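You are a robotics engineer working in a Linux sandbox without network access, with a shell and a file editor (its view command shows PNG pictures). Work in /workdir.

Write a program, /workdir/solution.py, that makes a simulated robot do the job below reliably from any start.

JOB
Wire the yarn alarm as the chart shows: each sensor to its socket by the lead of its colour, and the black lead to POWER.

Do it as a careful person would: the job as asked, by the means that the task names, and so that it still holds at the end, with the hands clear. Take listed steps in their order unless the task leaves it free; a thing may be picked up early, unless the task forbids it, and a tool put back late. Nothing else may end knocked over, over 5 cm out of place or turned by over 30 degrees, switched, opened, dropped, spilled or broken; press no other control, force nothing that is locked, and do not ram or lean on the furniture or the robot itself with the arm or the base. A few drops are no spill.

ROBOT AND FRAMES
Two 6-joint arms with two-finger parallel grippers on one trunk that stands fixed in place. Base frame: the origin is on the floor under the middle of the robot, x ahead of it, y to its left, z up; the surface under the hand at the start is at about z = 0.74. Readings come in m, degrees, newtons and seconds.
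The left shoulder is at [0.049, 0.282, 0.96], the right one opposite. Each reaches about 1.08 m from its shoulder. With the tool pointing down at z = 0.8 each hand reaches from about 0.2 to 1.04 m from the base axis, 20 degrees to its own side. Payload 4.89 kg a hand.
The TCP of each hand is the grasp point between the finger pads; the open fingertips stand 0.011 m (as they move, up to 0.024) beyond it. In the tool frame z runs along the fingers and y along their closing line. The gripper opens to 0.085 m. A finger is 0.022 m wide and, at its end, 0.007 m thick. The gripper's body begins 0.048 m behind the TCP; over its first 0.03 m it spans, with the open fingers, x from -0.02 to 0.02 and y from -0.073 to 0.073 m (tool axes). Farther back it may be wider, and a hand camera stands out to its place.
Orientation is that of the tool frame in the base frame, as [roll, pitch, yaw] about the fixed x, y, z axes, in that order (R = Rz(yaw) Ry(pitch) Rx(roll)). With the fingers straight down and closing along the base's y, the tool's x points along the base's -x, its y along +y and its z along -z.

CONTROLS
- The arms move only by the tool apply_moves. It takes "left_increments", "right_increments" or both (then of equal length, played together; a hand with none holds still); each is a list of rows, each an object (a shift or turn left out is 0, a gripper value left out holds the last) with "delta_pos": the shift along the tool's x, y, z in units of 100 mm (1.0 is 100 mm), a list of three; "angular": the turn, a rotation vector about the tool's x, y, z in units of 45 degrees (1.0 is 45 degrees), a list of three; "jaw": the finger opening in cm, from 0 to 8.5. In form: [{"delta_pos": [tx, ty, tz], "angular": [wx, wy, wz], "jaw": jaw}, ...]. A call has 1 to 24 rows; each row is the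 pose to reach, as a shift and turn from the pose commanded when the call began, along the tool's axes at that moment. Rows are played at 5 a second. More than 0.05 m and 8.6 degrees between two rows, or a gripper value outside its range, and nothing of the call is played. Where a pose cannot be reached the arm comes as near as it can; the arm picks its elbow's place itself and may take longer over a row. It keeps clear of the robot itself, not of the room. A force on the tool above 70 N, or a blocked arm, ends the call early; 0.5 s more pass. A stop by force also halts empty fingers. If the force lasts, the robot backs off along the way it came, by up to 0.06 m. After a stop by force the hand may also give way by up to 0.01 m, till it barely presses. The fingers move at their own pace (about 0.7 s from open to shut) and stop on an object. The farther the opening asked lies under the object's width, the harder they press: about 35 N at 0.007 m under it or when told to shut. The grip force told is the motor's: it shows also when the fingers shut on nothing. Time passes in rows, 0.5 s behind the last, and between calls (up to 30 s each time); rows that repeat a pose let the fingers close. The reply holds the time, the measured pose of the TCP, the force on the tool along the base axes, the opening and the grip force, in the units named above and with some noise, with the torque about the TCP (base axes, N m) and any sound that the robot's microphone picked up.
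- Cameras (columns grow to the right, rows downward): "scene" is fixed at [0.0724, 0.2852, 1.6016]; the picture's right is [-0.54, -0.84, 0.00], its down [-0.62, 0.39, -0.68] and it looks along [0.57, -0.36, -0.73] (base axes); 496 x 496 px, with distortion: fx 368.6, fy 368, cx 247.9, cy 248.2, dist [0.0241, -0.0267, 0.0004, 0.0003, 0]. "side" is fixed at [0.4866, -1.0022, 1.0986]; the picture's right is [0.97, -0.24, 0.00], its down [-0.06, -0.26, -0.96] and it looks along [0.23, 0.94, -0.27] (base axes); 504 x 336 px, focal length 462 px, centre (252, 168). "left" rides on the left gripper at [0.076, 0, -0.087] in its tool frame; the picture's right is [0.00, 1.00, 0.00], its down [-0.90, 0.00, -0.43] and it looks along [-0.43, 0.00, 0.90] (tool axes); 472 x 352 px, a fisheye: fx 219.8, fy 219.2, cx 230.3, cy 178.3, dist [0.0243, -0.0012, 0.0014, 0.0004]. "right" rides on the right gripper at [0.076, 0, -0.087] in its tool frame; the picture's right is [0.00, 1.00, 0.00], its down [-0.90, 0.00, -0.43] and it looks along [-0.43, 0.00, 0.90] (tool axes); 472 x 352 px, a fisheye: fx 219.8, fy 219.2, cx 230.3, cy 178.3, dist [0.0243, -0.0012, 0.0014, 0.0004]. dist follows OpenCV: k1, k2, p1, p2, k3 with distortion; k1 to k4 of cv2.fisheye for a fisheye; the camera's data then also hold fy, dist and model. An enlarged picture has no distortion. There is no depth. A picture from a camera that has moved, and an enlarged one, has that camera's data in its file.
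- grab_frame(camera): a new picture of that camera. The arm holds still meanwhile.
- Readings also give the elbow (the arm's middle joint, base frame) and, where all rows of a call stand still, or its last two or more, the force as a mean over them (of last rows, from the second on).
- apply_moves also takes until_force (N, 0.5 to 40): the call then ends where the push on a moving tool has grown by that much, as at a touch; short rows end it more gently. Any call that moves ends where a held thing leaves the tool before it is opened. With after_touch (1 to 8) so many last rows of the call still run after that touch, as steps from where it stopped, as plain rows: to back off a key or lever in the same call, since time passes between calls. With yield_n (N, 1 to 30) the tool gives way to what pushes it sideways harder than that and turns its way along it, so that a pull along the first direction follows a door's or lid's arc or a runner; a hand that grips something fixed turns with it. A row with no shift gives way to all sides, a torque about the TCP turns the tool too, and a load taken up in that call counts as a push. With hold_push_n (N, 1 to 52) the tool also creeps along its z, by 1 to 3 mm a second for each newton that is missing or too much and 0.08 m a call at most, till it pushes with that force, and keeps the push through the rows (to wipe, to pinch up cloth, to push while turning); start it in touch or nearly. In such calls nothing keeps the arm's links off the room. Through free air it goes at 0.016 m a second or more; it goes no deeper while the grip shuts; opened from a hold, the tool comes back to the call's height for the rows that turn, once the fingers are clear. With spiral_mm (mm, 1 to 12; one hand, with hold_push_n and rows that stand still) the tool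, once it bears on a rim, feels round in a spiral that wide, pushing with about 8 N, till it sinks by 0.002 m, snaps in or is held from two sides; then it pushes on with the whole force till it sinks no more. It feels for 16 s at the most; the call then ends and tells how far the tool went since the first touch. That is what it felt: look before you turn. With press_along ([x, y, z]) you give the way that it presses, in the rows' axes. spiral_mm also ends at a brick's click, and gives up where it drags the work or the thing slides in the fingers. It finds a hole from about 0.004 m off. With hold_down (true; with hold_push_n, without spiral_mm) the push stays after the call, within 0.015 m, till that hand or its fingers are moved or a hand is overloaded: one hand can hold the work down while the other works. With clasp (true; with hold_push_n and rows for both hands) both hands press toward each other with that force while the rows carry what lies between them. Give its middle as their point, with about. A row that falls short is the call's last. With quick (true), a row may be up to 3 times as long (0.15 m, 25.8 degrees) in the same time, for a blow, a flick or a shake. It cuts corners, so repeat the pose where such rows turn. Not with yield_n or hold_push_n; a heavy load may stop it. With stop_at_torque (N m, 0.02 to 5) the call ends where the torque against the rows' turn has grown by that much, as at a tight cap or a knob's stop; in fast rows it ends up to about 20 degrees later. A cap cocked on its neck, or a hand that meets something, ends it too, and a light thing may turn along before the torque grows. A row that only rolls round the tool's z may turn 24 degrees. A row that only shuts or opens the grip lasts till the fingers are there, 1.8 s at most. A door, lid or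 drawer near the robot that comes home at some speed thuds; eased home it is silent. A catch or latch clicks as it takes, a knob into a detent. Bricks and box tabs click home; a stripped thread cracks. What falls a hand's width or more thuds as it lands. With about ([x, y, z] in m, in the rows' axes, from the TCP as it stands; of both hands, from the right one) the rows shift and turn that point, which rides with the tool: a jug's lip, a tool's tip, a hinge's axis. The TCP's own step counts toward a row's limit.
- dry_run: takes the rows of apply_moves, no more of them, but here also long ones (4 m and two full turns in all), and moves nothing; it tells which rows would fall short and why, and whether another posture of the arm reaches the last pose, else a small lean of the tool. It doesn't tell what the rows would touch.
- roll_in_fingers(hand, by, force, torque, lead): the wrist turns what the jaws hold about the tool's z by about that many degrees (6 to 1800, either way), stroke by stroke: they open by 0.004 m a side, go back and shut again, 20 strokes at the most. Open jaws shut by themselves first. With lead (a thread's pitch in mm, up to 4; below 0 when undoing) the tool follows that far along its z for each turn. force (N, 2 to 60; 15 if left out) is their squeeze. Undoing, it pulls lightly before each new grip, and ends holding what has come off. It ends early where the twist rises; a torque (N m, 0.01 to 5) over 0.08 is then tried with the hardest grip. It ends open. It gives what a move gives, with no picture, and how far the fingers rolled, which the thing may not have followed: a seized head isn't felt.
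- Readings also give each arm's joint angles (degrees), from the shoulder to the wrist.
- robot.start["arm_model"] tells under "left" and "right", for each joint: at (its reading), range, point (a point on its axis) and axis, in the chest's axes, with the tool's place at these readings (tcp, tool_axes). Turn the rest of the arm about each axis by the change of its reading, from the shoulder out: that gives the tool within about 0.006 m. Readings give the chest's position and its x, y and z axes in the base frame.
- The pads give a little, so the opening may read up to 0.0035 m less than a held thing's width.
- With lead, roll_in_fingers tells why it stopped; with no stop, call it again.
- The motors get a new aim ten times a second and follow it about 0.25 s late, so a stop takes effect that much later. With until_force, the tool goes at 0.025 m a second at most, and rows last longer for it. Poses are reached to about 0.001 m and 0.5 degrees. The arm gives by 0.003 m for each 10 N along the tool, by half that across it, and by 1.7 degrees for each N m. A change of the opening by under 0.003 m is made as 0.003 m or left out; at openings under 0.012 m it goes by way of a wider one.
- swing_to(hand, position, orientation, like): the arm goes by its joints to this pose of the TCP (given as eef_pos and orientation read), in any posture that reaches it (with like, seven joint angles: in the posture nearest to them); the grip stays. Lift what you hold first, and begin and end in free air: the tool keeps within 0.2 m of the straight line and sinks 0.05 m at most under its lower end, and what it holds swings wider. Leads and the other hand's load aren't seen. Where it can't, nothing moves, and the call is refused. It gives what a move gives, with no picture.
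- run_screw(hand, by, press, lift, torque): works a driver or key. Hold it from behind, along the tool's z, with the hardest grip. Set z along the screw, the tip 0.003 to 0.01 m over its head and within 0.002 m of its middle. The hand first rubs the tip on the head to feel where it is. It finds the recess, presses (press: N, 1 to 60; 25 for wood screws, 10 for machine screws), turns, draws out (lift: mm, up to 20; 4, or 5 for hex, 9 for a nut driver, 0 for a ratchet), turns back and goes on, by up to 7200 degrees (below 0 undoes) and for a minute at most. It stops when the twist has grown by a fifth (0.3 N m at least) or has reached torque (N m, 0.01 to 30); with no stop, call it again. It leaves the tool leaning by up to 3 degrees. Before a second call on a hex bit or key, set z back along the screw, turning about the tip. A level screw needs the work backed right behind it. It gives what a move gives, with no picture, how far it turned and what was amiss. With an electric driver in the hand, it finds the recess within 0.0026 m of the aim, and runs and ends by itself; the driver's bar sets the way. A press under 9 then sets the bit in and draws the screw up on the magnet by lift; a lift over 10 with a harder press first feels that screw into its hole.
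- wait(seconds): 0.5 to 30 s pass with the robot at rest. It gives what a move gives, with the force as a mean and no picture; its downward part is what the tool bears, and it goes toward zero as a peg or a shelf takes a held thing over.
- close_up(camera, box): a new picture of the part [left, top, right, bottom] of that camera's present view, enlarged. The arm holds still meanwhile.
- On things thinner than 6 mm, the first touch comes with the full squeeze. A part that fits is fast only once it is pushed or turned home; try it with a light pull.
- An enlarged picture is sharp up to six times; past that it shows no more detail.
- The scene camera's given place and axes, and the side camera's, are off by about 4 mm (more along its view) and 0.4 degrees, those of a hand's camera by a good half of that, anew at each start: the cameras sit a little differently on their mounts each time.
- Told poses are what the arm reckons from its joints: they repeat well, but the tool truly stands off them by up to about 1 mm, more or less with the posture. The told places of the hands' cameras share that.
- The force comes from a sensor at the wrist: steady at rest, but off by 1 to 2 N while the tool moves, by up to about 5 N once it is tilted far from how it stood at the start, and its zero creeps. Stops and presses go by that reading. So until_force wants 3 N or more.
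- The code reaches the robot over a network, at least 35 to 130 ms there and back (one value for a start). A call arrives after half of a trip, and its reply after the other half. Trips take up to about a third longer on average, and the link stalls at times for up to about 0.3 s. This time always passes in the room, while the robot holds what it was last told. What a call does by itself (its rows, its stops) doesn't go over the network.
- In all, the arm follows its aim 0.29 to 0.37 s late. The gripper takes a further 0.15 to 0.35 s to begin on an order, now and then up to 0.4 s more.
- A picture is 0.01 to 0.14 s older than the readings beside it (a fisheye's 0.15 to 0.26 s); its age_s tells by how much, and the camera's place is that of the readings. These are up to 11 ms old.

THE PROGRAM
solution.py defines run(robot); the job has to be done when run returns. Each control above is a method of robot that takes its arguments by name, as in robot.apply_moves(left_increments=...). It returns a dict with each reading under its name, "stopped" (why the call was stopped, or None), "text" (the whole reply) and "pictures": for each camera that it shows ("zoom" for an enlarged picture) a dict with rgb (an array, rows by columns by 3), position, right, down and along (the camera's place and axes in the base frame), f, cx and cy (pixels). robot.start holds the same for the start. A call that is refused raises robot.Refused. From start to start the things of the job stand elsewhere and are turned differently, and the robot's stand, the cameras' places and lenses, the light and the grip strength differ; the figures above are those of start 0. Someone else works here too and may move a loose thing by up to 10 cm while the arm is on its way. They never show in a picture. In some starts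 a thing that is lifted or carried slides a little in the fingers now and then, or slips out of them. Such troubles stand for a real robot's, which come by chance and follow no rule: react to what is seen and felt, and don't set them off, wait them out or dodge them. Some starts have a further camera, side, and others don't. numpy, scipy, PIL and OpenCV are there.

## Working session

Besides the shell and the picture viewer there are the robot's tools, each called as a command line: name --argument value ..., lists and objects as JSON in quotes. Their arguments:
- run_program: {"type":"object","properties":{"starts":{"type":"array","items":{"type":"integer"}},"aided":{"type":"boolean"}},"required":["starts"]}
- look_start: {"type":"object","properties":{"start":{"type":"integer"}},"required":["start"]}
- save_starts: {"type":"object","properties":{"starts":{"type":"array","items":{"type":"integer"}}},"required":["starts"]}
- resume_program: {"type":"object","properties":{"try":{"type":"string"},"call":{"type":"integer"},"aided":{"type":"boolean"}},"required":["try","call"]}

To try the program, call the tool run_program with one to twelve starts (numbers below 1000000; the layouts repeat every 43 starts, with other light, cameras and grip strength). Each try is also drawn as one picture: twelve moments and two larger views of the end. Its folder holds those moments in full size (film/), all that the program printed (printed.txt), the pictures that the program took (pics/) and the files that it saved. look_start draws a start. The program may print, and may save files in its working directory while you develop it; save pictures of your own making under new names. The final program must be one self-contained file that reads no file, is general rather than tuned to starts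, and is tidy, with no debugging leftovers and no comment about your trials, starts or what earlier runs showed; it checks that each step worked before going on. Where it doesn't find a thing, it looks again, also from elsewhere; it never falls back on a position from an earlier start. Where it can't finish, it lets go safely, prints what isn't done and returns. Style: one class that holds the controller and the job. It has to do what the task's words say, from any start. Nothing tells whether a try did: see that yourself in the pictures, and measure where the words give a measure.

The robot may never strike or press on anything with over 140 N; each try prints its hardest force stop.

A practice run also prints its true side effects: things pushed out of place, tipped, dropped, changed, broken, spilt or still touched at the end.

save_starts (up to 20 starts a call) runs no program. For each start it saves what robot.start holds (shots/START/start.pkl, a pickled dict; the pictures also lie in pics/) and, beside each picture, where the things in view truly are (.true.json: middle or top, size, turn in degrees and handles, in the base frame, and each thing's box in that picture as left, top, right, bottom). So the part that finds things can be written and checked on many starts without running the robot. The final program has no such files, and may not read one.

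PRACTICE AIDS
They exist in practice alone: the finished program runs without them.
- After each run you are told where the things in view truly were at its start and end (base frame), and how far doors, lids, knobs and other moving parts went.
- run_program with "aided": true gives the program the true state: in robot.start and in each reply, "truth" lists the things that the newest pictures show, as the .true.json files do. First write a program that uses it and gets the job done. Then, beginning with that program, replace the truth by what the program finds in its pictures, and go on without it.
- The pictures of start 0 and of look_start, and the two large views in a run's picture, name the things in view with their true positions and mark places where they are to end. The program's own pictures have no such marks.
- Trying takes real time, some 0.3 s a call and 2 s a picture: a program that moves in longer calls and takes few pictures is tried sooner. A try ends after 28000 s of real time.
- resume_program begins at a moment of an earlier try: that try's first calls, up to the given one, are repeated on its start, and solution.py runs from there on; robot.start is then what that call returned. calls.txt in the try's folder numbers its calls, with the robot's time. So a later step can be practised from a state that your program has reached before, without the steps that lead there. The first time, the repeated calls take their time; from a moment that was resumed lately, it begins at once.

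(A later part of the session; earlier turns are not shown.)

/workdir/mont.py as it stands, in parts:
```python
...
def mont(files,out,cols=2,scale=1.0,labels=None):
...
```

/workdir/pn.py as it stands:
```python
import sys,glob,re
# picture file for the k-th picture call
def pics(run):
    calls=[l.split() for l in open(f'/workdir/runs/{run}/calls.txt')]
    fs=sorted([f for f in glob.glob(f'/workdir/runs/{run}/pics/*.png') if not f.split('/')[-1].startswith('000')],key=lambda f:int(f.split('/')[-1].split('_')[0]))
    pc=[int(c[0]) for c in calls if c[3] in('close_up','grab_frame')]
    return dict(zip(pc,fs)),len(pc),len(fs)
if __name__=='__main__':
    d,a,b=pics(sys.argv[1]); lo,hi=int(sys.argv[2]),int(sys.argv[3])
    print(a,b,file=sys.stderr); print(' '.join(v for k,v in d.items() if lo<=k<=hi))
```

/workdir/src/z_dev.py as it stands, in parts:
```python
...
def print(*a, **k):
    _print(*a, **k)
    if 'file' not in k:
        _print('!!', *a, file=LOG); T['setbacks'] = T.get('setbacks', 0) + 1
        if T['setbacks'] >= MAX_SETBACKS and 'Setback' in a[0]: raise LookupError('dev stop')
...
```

View /workdir/v/a.png

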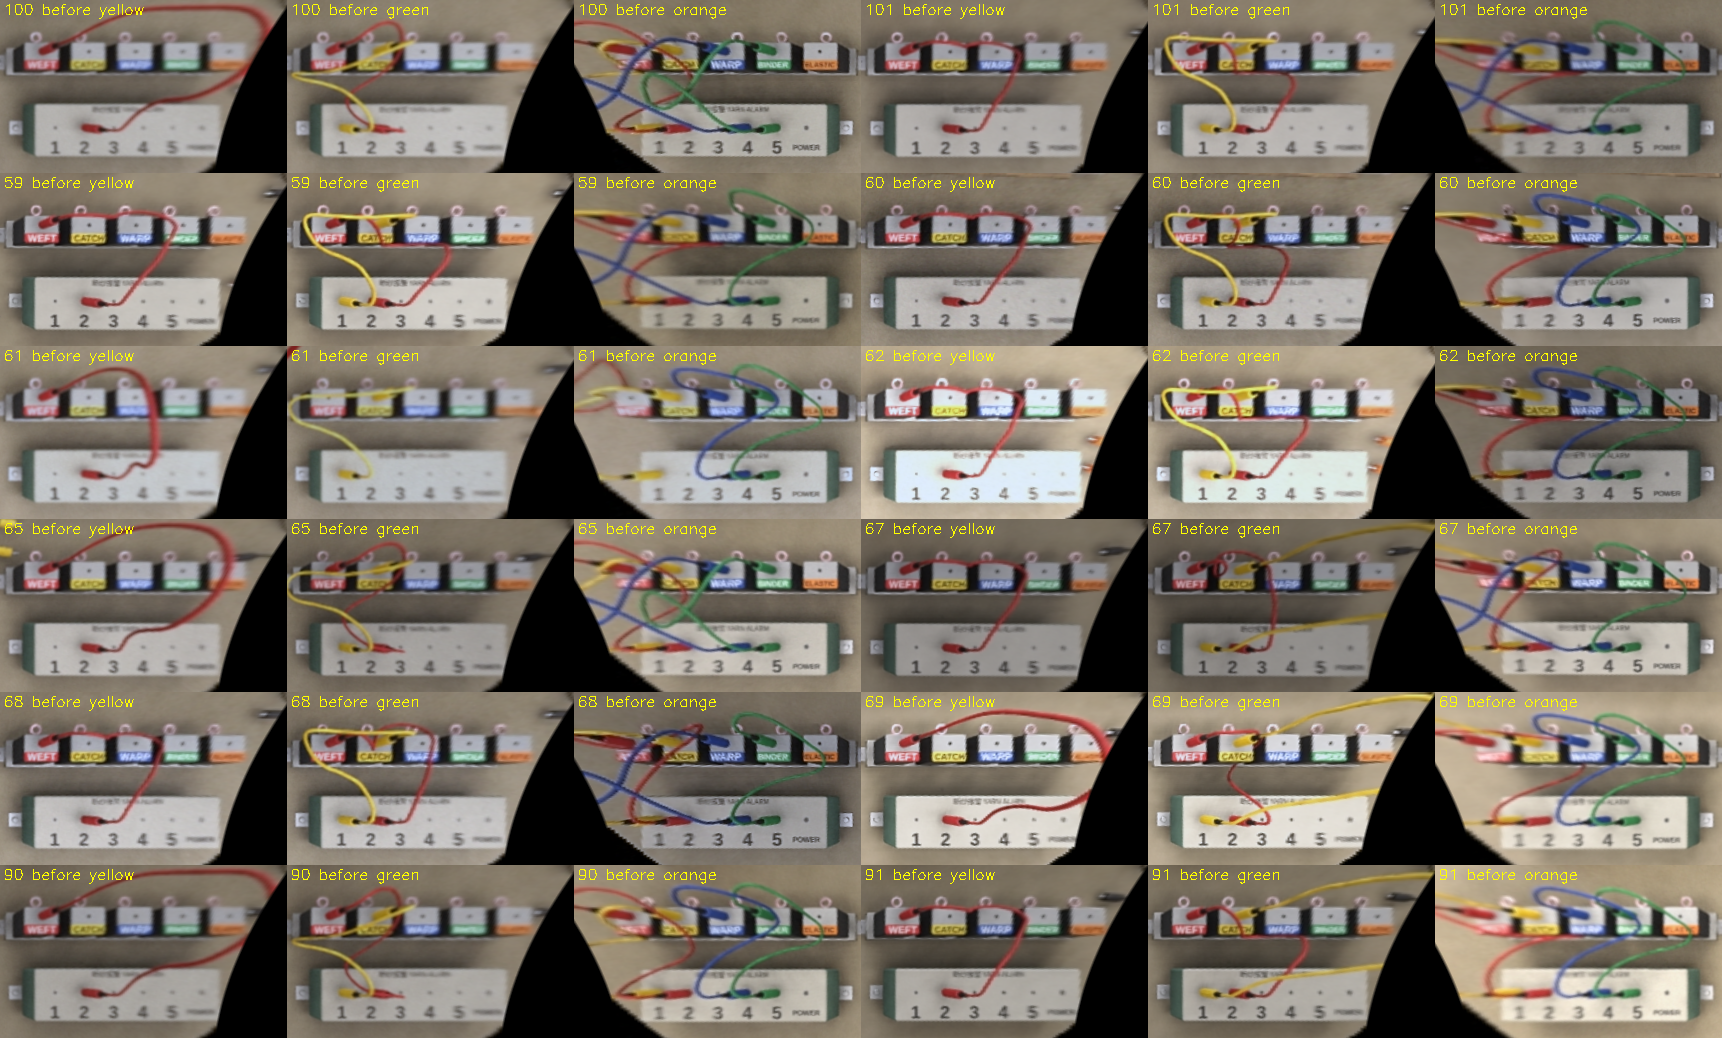

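```bash
cd /workdir && awk '/pick_up black/{c++} c>=1 && c<=3' runs/023_start62/log.txt | cut -c1-210 | head -60; python3 pn.py 023_start62 570 660
```

```text
#558 t=973 pick_up black
      fit 1 moved [-0.8  0.6 -0. ] turn 0.1 shown 0.50 [0.8224 0.1141 0.747 ] [ 0.0012 -1.     -0.0002]
      fit 1 moved [ 0.5  2.4 -0. ] turn 15.1 shown 0.14 [0.8299 0.1785 0.747 ] [ 0.9966 -0.0827 -0.0034]
      fit 1 moved [-2.5  0.2 -0. ] turn 8.9 shown 0.36 [0.8229 0.1801 0.747 ] [ 0.0179  0.9998 -0.0001]
      fit 1 moved [ 1.8  1.7 -0.1] turn 27.3 shown 0.23 [0.7882 0.2007 0.7469] [-0.9996  0.027   0.0076]
      fit 1 moved [ 3.7  0.7 -0. ] turn 5.5 shown 1.00 [ 0.9275 -0.2379  0.747 ] [0.0963 0.9954 0.0002]
   plugs [([0.148, -0.288, 0.006], 84, False)] -> ('right', array([ 0.148, -0.288,  0.006]), (55.0, 1, np.False_))
      fit 2 moved [-0.1 -0.1 -0.8] turn 0.1 shown 0.95 [ 0.9274 -0.238   0.7462] [ 0.0967  0.9953 -0.0016]
   #577 right 4 |  | None [0.9247, -0.2694, 0.7637] F [-1.1, 0.4, -0.7] 0.024
      fit 1 moved [ 1.1 -0.1 -0. ] turn 0.1 shown 0.86 [ 0.9287 -0.2378  0.7863] [ 0.0941  0.9956 -0.0011]
   #580 grip right [ 4.1  1.1 35.8] ang 35.3 ok 0.0128 
#580 t=1000 plug_in_next black
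      fit 1 moved [-0.2  0.8  1.9] turn 0.3 shown 0.68 [ 0.7792 -0.0584  0.813 ] [ 0.0021  0.0026 -1.    ]
      fit 1 moved [-0.2  0.9 -1.5] turn 0.2 shown 0.73 [ 0.7791 -0.0583  0.8136] [ 0.0022  0.0004 -1.    ]
      fit 1 moved [-0.2  1.   0.9] turn 0.1 shown 0.77 [ 0.7792 -0.0582  0.808 ] [ 0.0039 -0.0014 -1.    ]
      fit 1 moved [-0.4  2.3  4.5] turn 0.1 shown 0.55 [ 0.7789 -0.0569  0.8236] [ 0.0033 -0.0031 -1.    ]
      fit 1 moved [-0.2  1.1 -1.1] turn 0.0 shown 0.59 [ 0.7791 -0.0582  0.802 ] [ 0.0032 -0.0026 -1.    ]
   #585 grip right [ 3.   2.  34.3] ang 35.4 ok 0.0128 
#589 t=1017 feel_into right ('black', 'socket') 10.0
   PECKS 1 ('black', 'socket') right [[-1.4, 5.3, 1.0], [-0.3, 0.8, -1.4]]
#598 t=1032 push_home right ('black', 'socket') 10.0
   #599 right 28 |  | None [0.7632, -0.0633, 0.8087] F [-1.4, 0.3, 25.5] 0.0128
   push False front h 39.1
#601 t=1040 press_shoulder right ('black', 'socket') 10.0
   #604 right 40 |  | snap [0.775, -0.0614, 0.8393] F [-1.2, -1.1, 22.0] 0.006
   #605 right 40 |  | None [0.7753, -0.0608, 0.8316] F [-1.5, -5.1, 60.7] 0.0072
   push False False
   SHORT #608 right [ -0.8   0.9 -17.1]
      fit 1 moved [ 0.1 -0.4  2.1] turn 0.5 shown 0.86 [ 0.7798 -0.06    0.7846] [-0.0013  0.0093 -1.    ]
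      fit 1 moved [ 0.  -0.4 -5.1] turn 0.4 shown 0.86 [ 0.7797 -0.06    0.7845] [-0.0016  0.0065 -1.    ]
   standing 4.1
#609 t=1058 press_shoulder right ('black', 'socket') 10.0
   #611 right None |  | pop [0.7753, -0.0611, 0.8492] F [2.6, 0.1, 6.0] 0.0024
   #612 right 40 |  | None [0.7789, -0.0605, 0.8465] F [11.2, 1.0, 27.5] 0.0024
   #613 right 40 |  | None [0.7708, -0.0615, 0.809] F [-1.2, -0.2, 16.0] 0.0024
   push False False
   SHORT #616 right [ -0.1  -0.5 -19.3]
      fit 1 moved [-0.2  1.1 -1. ] turn 0.1 shown 0.09 [ 0.7795 -0.0585  0.7816] [ 0.0002 -0.0013 -1.    ]
      fit 1 moved [ 0.2 -1.1  1.9] turn 0.3 shown 0.32 [ 0.7799 -0.0607  0.7915] [ 0.0002 -0.0055 -1.    ]
   standing None
!! Setback: the black plug does not go home in its socket.
#622 t=1085 pick_up black
      fit 1 moved [-0.1  1.3 -0.1] turn 0.1 shown 0.50 [0.8224 0.1147 0.7469] [ 0.002  -1.     -0.0007]
      fit 1 moved [ 0.6  2.5 -0. ] turn 11.5 shown 0.14 [0.8309 0.177  0.7469] [ 0.9891 -0.1473 -0.0026]
      fit 1 moved [-1.9 -7.1  0.1] turn 26.5 shown 0.27 [0.7869 0.1919 0.7471] [-0.9991  0.0427  0.0059]
      fit 1 moved [ 9.3  1.8 -0. ] turn 28.2 shown 0.36 [0.8223 0.1634 0.747 ] [-0.0093  1.     -0.    ]
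      fit 1 moved [2.9 1.1 0. ] turn 9.5 shown 0.50 [ 0.8227 -0.0263  0.747 ] [-0.0082  1.      0.0003]
      fit 1 moved [-0.5  0.5 -0. ] turn 18.4 shown 0.32 [ 0.9797 -0.2483  0.747 ] [-0.9471  0.3208  0.0018]
      fit 1 moved [-1.7 -1.7 -0.1] turn 14.3 shown 0.55 [ 0.8422 -0.0155  0.7469] [ 0.8136  0.5813 -0.0042]
      fit 1 moved [10.4 -6.5 -0.1] turn 48.0 shown 0.23 [ 0.7583 -0.1042  0.7469] [-0.0546 -0.9985 -0.0065]
   plugs [] -> None
      fit 1 moved [ -4.1 -10.5   0.4] turn 18.6 shown 0.27 [0.8183 0.1414 0.7473] [-0.1547 -0.988   0.0023]
      fit 1 moved [ 0.1  0.1 -0. ] turn 3.4 shown 0.18 [0.788  0.1984 0.747 ] [-0.8941  0.4479  0.0004]
      fit 1 moved [-0.1  4.7  0. ] turn 0.3 shown 0.36 [ 1.1669 -0.2466  0.747 ] [1.     0.0046 0.    ]
      fit 1 moved [-0.2  2.8  0.1] turn 4.9 shown 0.32 [ 1.1681 -0.0663  0.7471] [ 0.996   0.0895 -0.0013]
      fit 1 moved [ 8.7 -3.   0.2] turn 15.9 shown 0.18 [ 1.084  -0.2194  0.7472] [ 0.9707  0.2405 -0.0007]
      fit 1 moved [-2.8  1.8 -0.1] turn 0.2 shown 0.50 [ 1.1148 -0.2255  0.7469] [ 1.     -0.0042 -0.0003]
   plugs [] -> None
      fit 1 moved [0.2 0.3 0. ] turn 8.7 shown 0.27 [0.8293 0.1828 0.747 ] [ 0.9998 -0.0216 -0.0016]
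      fit 1 moved [ 6.7 13.7 -0.2] turn 6.0 shown 0.18 [0.7883 0.2103 0.7468] [-0.9702  0.2424  0.0007]
/workdir/runs/023_start62/pics/629_zoom.png /workdir/runs/023_start62/pics/631_zoom.png /workdir/runs/023_start62/pics/636_zoom.png /workdir/runs/023_start62/pics/641_zoom.png /workdir/runs/023_start62/pics/642_zoom.png /workdir/runs/023_start62/pics/644_zoom.png /workdir/runs/023_start62/pics/666_zoom.png /workdir/runs/023_start62/pics/674_zoom.png /workdir/runs/023_start62/pics/683_left.png /workdir/runs/023_start62/pics/684_zoom.png /workdir/runs/023_start62/pics/685_zoom.png /workdir/runs/023_start62/pics/686_zoom.png /workdir/runs/023_start62/pics/687_zoom.png /workdir/runs/023_start62/pics/688_right.png /workdir/runs/023_start62/pics/689_zoom.png /workdir/runs/023_start62/pics/690_zoom.png /workdir/runs/023_start62/pics/691_zoom.png /workdir/runs/023_start62/pics/692_zoom.png /workdir/runs/023_start62/pics/695_left.png /workdir/runs/023_start62/pics/696_zoom.png /workdir/runs/023_start62/pics/697_zoom.png /workdir/runs/023_start62/pics/698_right.png /workdir/runs/023_start62/pics/699_zoom.png /workdir/runs/023_start62/pics/700_zoom.png /workdir/runs/023_start62/pics/701_zoom.png /workdir/runs/023_start62/pics/702_zoom.png /workdir/runs/023_start62/pics/704_left.png /workdir/runs/023_start62/pics/705_zoom.png /workdir/runs/023_start62/pics/706_zoom.png /workdir/runs/023_start62/pics/707_right.png /workdir/runs/023_start62/pics/708_zoom.png /workdir/runs/023_start62/pics/709_zoom.png /workdir/runs/023_start62/pics/710_zoom.png /workdir/runs/023_start62/pics/711_zoom.png /workdir/runs/023_start62/pics/713_left.png /workdir/runs/023_start62/pics/714_zoom.png /workdir/runs/023_start62/pics/715_right.png /workdir/runs/023_start62/pics/716_zoom.png /workdir/runs/023_start62/pics/717_zoom.png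 /workdir/runs/023_start62/pics/718_zoom.png456 456
```

```bash
cd /workdir && grep -B6 -A4 "press_shoulder" runs/023_start{61,90,91,60}/log.txt | grep -v fit | cut -c10-200 | head -70; grep -c press_shoulder runs/022*/log.txt | tr '\n' ' '
```

```text
start61/log.txt-   #687 grip left [ 4.   0.6 35.5] ang 36.1 ok 0.0127 
start61/log.txt-#688 t=1160 feel_into left ('blue', 'sensor') -10.0
start61/log.txt-   PECKS 1 ('blue', 'sensor') left [[0.6, 5.1, 0.9], [1.4, 0.2, -2.3]]
start61/log.txt-#699 t=1180 push_home left ('blue', 'sensor') -10.0
start61/log.txt-   #700 left 28 |  | None [0.7752, -0.0478, 0.8208] F [-2.2, 3.1, 29.3] 0.0127
start61/log.txt-   push False front h 50.4
start61/log.txt:#702 t=1189 press_shoulder left ('blue', 'sensor') -10.0
start61/log.txt-   #705 left 40 |  | snap [0.7871, -0.0493, 0.8465] F [-1.5, 1.5, 19.9] 0.0065
start61/log.txt-   #706 left 40 |  | None [0.7864, -0.0491, 0.8413] F [-3.8, 1.1, 56.6] 0.0072
start61/log.txt-   push False False
start61/log.txt-   SHORT #709 left [  0.9   1.2 -10.7]

start61/log.txt-   #777 grip right [ 2.8  0.7 35.4] ang 35.1 ok 0.0127 
start61/log.txt-#781 t=1335 feel_into right ('orange', 'sensor') 10.0
start61/log.txt-   PECKS 2 ('orange', 'sensor') right [[-0.8, 4.9, 0.1], [-0.0, 0.2, 0.1], [2.7, -0.1, -2.6]]
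start61/log.txt-#796 t=1361 push_home right ('orange', 'sensor') 10.0
start61/log.txt-   #797 right 28 | stopped in row 16 (right hand): F | None [0.7777, -0.1892, 0.8227] F [-0.2, -1.1, 3.2] 0.0127
start61/log.txt-   push False front h 52.6
start61/log.txt:#798 t=1367 press_shoulder right ('orange', 'sensor') 10.0
start61/log.txt-   #801 right 40 |  | snap [0.786, -0.1866, 0.8456] F [-1.5, -2.3, 18.4] 0.0065
start61/log.txt-   #802 right 40 |  | None [0.7863, -0.1865, 0.8412] F [-5.7, -5.9, 55.3] 0.0072
start61/log.txt-   push False False
start61/log.txt-   SHORT #805 right [ 0.9  0.2 -9.2]

start61/log.txt-   #813 grip left [11.4  0.8 30.6] ang 40.9 ok 0.0127 
start61/log.txt-#814 t=1397 feel_into left ('orange', 'socket') -10.0
start61/log.txt-   PECKS 3 ('orange', 'socket') left [[1.0, 5.1, 0.0], [-0.5, 0.4, -1.0], [0.8, -0.5, 0.0], [-1.7, 0.6, -1.9]]
start61/log.txt-#833 t=1431 push_home left ('orange', 'socket') -10.0
start61/log.txt-   #834 left 28 | stopped in row 15 (left hand): F | None [0.6665, -0.026, 0.8155] F [3.9, -0.3, 4.1] 0.0127
start61/log.txt-   push False front h 45.3
start61/log.txt:#835 t=1436 press_shoulder left ('orange', 'socket') -10.0
start61/log.txt-   #838 left 40 |  | snap [0.6743, -0.0273, 0.8374] F [-2.0, 1.0, 21.8] 0.006
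start61/log.txt-   #839 left 40 |  | None [0.6737, -0.0274, 0.8312] F [-4.5, 2.2, 59.2] 0.0072
start61/log.txt-   push False False
start61/log.txt-   SHORT #842 left [ 0.4  0.4 -9.3]

start90/log.txt-   #384 grip left [ 2.2 -0.9 33.8] ang 34.7 ok 0.013 
start90/log.txt-#385 t=682 feel_into left ('green', 'sensor') -10.0
start90/log.txt-   PECKS 1 ('green', 'sensor') left [[1.5, 5.2, 0.4], [-0.6, -0.2, -2.3]]
start90/log.txt-#393 t=696 push_home left ('green', 'sensor') -10.0
start90/log.txt-   #394 left 28 |  | None [0.8251, -0.0656, 0.8185] F [-4.9, -0.4, 18.3] 0.013
start90/log.txt-   push False front h 48.5
start90/log.txt:#396 t=704 press_shoulder left ('green', 'sensor') -10.0
start90/log.txt-   #399 left 40 |  | None [0.837, -0.0685, 0.8529] F [-2.3, 0.6, 19.0] 0.0058
start90/log.txt-   #400 left 40 |  | snap [0.8358, -0.0681, 0.8415] F [-6.2, 3.7, 49.5] 0.0072
start90/log.txt-   push True False
start90/log.txt-   SHORT #403 left [  0.8  -0.6 -14. ]

start91/log.txt-   #331 grip right [10.6 -0.4 30.9] ang 38.7 ok 0.0129 
start91/log.txt-#332 t=597 feel_into right ('green', 'socket') 10.0
start91/log.txt-   PECKS 5 ('green', 'socket') right [[-0.2, 5.1, 0.2], [0.8, 0.4, -1.0], [-0.3, 0.4, 0.1], [-0.9, -0.9, 0.4], [-2.4, -0.4, 0.6], [1.6, -0.2, -3.3]]
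start91/log.txt-#360 t=644 push_home right ('green', 'socket') 10.0
start91/log.txt-   #361 right 28 | stopped in row 14 (right hand): F | None [0.7684, -0.1181, 0.8155] F [-1.9, -0.4, 1.5] 0.0129
start91/log.txt-   push False front h 44.5
start91/log.txt:#362 t=650 press_shoulder right ('green', 'socket') 10.0
start91/log.txt-   #365 right 40 |  | snap [0.7751, -0.1167, 0.8382] F [-2.0, -1.1, 18.0] 0.0059
start91/log.txt-   #366 right 40 |  | None [0.7747, -0.1163, 0.8315] F [-5.7, -4.1, 55.9] 0.0073
start91/log.txt-   push False False
start91/log.txt-   SHORT #369 right [  1.2   0.2 -10.8]

start60/log.txt-   #199 grip left [ 3.8 -0.1 35.8] ang 34.9 ok 0.0129 
start60/log.txt-#200 t=361 feel_into left ('yellow', 'socket') -10.0
start60/log.txt-   PECKS 4 ('yellow', 'socket') left [[0.8, 4.4, -0.3], [1.1, 0.0, -1.2], [-0.6, 0.1, -0.3], [-2.2, 1.0, -0.3], [1.8, -0.5, -3.4]]
start60/log.txt-#223 t=400 push_home left ('yellow', 'socket') -10.0
start60/log.txt-   #224 left 28 | stopped in row 15 (left hand): F | None [0.7125, 0.062, 0.8165] F [-0.5, -0.2, 1.5] 0.0129
start60/log.txt-   push False front h 43.9
start60/log.txt:#225 t=406 press_shoulder left ('yellow', 'socket') -10.0
start60/log.txt-   #228 left 40 |  | snap [0.7228, 0.06, 0.8401] F [-2.3, 1.5, 21.0] 0.0033
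start60/log.txt-   #229 left 40 | stopped in row 10 (left hand): F | None [0.7216, 0.0603, 0.8393] F [-3.7, 1.4, 2.8] 0.0033
start60/log.txt-   push False False
runs/022_start44/log.txt:0 runs/022_start45/log.txt:2 runs/022_start47/log.txt:1 runs/022_start48/log.txt:3 runs/022_start49/log.txt:0 runs/022_start50/log.txt:2 runs/022_start52/log.txt:1 runs/022_start53/log.txt:0 runs/022_start55/log.txt:2 runs/022_start56/log.txt:0 runs/022_start57/log.txt:0 runs/022_start58/log.txt:7 
```

```bash
cd /workdir && cat mont.py | head -20; grep -h -A12 "push_home right ('black\|push_home left ('black" runs/02[23]*/log.txt | grep -E "standing|push (T|F)" | tr '\n' ' '; python3 - <<'EOF'
import cv2
from mont import mont
P='runs/023_start62/pics/'
fs=['641_zoom','666_zoom','674_zoom','688_right']
mont([cv2.imread(P+f+'.png') for f in fs],'v/a.png',4,1,fs)
EOF
```

```text
import sys,cv2,numpy as np
def mont(files,out,cols=2,scale=1.0,labels=None):
    ims=[cv2.imread(f) if isinstance(f,str) else f for f in files]
    ims=[cv2.resize(i,None,fx=scale,fy=scale,interpolation=cv2.INTER_CUBIC if scale>1 else cv2.INTER_AREA) for i in ims]
    h=max(i.shape[0] for i in ims);w=max(i.shape[1] for i in ims)
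    rows=(len(ims)+cols-1)//cols
    M=np.zeros((rows*h,cols*w,3),np.uint8)
    for k,i in enumerate(ims):
        if labels: cv2.putText(i,str(labels[k]),(3,14),0,0.5,(0,255,255),1)
        M[k//cols*h:k//cols*h+i.shape[0],k%cols*w:k%cols*w+i.shape[1]]=i
    cv2.imwrite(out,M)
if __name__=='__main__':
    mont(sys.argv[4:],sys.argv[1],int(sys.argv[2]),float(sys.argv[3]),[f.split('/')[-1] if 'shots' not in f else f for f in sys.argv[4:]])
   push True front h 37.0    standing -0.3    standing -0.2    standing 0.9    push True front h 37.3    standing -0.5    standing 0.1    standing 0.6    push True front h 38.9    standing -0.7    standing -0.6    standing -0.2    push False front h 40.0    push True False    standing 0.4    standing 1.3    push True front h 38.1    standing -0.5    standing -0.0    standing 0.3    push True front h 40.6    standing -0.3    standing 0.1    standing 0.9    push True front h 40.8    standing -0.0    standing 0.3    standing 0.8    push True front h 38.6    standing -0.1    standing 0.4    standing 0.7    push False front h 36.5    push True False    standing -0.0    standing 0.9    push True front h 38.3    standing -0.4    standing 0.3    standing 0.7    push True front h 36.2    standing -0.5    standing -0.6    standing 0.3    push True front h 36.9    standing -0.8    standing -0.7    standing 0.2    push True front h 38.0    standing -0.3    standing 0.1    standing 1.0    push True front h 36.4    standing -0.2    standing -0.1    standing 0.9    push True front h 40.0    standing -0.5    standing -0.7    standing 0.5    push True front h 37.5    standing -0.5    push False front h 39.1    push False False    standing 4.1    push True front h 34.5    standing -0.5    standing -0.4    standing 0.4    push True front h 38.4    standing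 -0.2    standing -0.3    standing 0.5    push True front h 36.3    standing -0.2    standing 0.5    standing 1.0    push True front h 36.5    standing -0.7    standing -0.3    standing -0.3    push True front h 33.5    standing -0.5    standing -0.1    standing 0.6    push True front h 38.4    standing -0.2    standing 0.3    standing 0.9 
```

View /workdir/v/a.png

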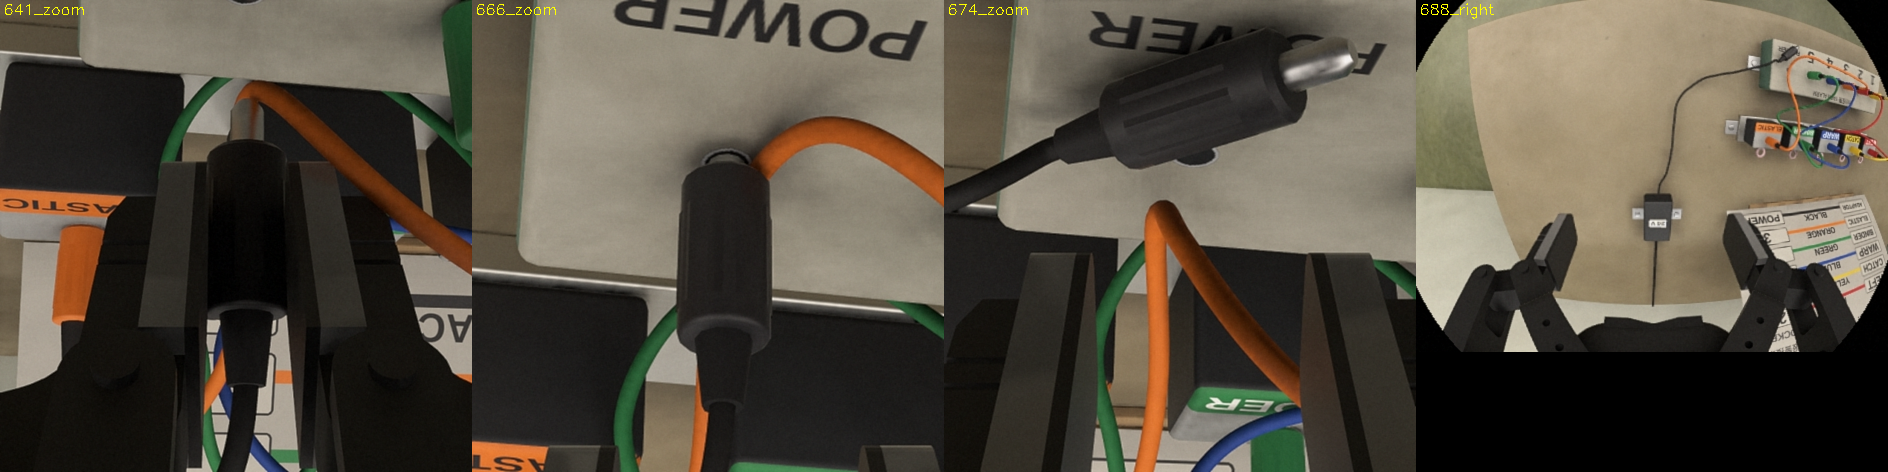

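```bash
cd /workdir && grep -n -A28 "unplug ('red'" runs/023_start61/log.txt | cut -c1-170 | head -40; grep -A14 "#307 t=581 put_down" runs/023_start61/log.txt | cut -c1-200;  python3 - <<'EOF'
import cv2,pn
from mont import mont
P='runs/023_start62/pics/'
ims=[P+'642_zoom.png',P+'644_zoom.png']
d,_,_=pn.pics('023_start61')
ks=[k for k in d if 248<k<322]
print(ks)
ims+=[d[k] for k in ks[:10]]
mont([cv2.imread(f) for f in ims],'v/a.png',6,.62,['62a','62b']+ks)
EOF
```

```text
103:#260 t=481 unplug ('red', 'sensor')
104-#260 t=481 come_to ('red', 'sensor')
105-      fit 1 moved [-0.1  0.1 -1.4] turn 0.6 shown 1.00 [0.7913 0.0865 0.7902] [-0.003   0.0104 -0.9999]
106-      fit 1 moved [-0. -0. -0.] turn 0.1 shown 0.43 [0.7914 0.0863 0.7986] [-0.0002  0.0021 -1.    ]
107-   standing 0.6
108-#267 t=492 draw_out left ('red', 'sensor') -10.0 0.0006042657313296562
109-   #268 left 6 |  | None [0.7821, 0.0884, 0.8235] F [-0.6, -0.5, 2.4] 0.0245
110-   #270 left None |  | pop [0.7815, 0.0881, 0.8631] F [-0.1, -0.6, 1.5] 0.0127
111-      fit 1 moved [ 0.1  0.6 -0.1] turn 0.0 shown 0.64 [0.792  0.0869 0.8298] [ 0.0003  0.0023 -1.    ]
112-      fit 1 moved [ 0.   0.6 -4. ] turn 0.1 shown 0.64 [0.7919 0.0869 0.8299] [-0.0002  0.0024 -1.    ]
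113-      fit 1 moved [0.2 0.6 3.8] turn 0.0 shown 0.64 [0.792  0.0868 0.8297] [ 0.0008  0.0019 -1.    ]
114-      fit 1 moved [-0.   0.6 -7.9] turn 0.1 shown 0.61 [0.7918 0.0869 0.83  ] [-0.0006  0.0027 -1.    ]
115-      fit 1 moved [ 0.1  0.6 -0.3] turn 0.1 shown 0.46 [0.792  0.0869 0.8216] [ 0.0004  0.0024 -1.    ]
116-   #271 grip left [10.4  0.6 33.3] ang 34.9 ok 0.0127 
117-#271 t=502 take_other_end left red
118-!! Setback: the other red plug does not hang free.
119-#281 t=525 take_other_end left red
120-!! Setback: the other red plug does not hang free.
121-#294 t=553 take_other_end left red
122-!! Setback: the other red plug does not hang free.
123-#307 t=581 put_down left red
124-   #311 left 4 | stopped in row 10 (left hand): F | None [0.7597, 0.1839, 0.7628] F [-1.6, -0.9, 4.6] 0.0127
125-#313 t=596 pick_up red
126-      fit 1 moved [ 0.4  1.9 -0.2] turn 17.8 shown 0.21 [0.7919 0.2036 0.746 ] [-0.3736  0.9276 -0.0016]
127-      fit 1 moved [2.2 1.4 0.1] turn 3.7 shown 0.54 [0.9256 0.0139 0.7463] [ 0.5549 -0.8319  0.0006]
128-      fit 1 moved [ 0.8  3.  -0. ] turn 5.1 shown 0.25 [0.8261 0.151  0.7461] [ 0.2562 -0.9666  0.0007]
129-   plugs [] -> None
130-      fit 1 moved [0. 0. 0.] turn 0.0 shown 0.00 [1.0785 0.0558 0.7462] [ 0.5   -0.866  0.   ]
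131-   plugs [] -> None
#307 t=581 put_down left red
   #311 left 4 | stopped in row 10 (left hand): F | None [0.7597, 0.1839, 0.7628] F [-1.6, -0.9, 4.6] 0.0127
#313 t=596 pick_up red
      fit 1 moved [ 0.4  1.9 -0.2] turn 17.8 shown 0.21 [0.7919 0.2036 0.746 ] [-0.3736  0.9276 -0.0016]
      fit 1 moved [2.2 1.4 0.1] turn 3.7 shown 0.54 [0.9256 0.0139 0.7463] [ 0.5549 -0.8319  0.0006]
      fit 1 moved [ 0.8  3.  -0. ] turn 5.1 shown 0.25 [0.8261 0.151  0.7461] [ 0.2562 -0.9666  0.0007]
   plugs [] -> None
      fit 1 moved [0. 0. 0.] turn 0.0 shown 0.00 [1.0785 0.0558 0.7462] [ 0.5   -0.866  0.   ]
   plugs [] -> None
      fit 1 moved [5.  5.3 0.1] turn 9.8 shown 0.46 [0.6952 0.1742 0.7463] [-0.5021  0.8648  0.0014]
      fit 1 moved [ 0.2 -2.9  0. ] turn 14.5 shown 0.39 [0.7342 0.1207 0.7462] [ 0.5788 -0.8155 -0.0017]
      fit 1 moved [ 7.6 12.5 -0.2] turn 26.2 shown 0.32 [0.7488 0.1105 0.746 ] [-0.5409  0.8411  0.0018]
   plugs [] -> None
      fit 1 moved [1.3 0.8 0. ] turn 2.2 shown 0.57 [0.9222 0.191  0.7462] [ 0.5329 -0.8461  0.0016]
      fit 1 moved [-5.3 -1.9 -0. ] turn 20.4 shown 0.50 [0.8096 0.3608 0.7461] [-0.7752  0.6317  0.0019]
[255, 267, 271, 278, 291, 304, 317, 318, 319, 320, 321]
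```

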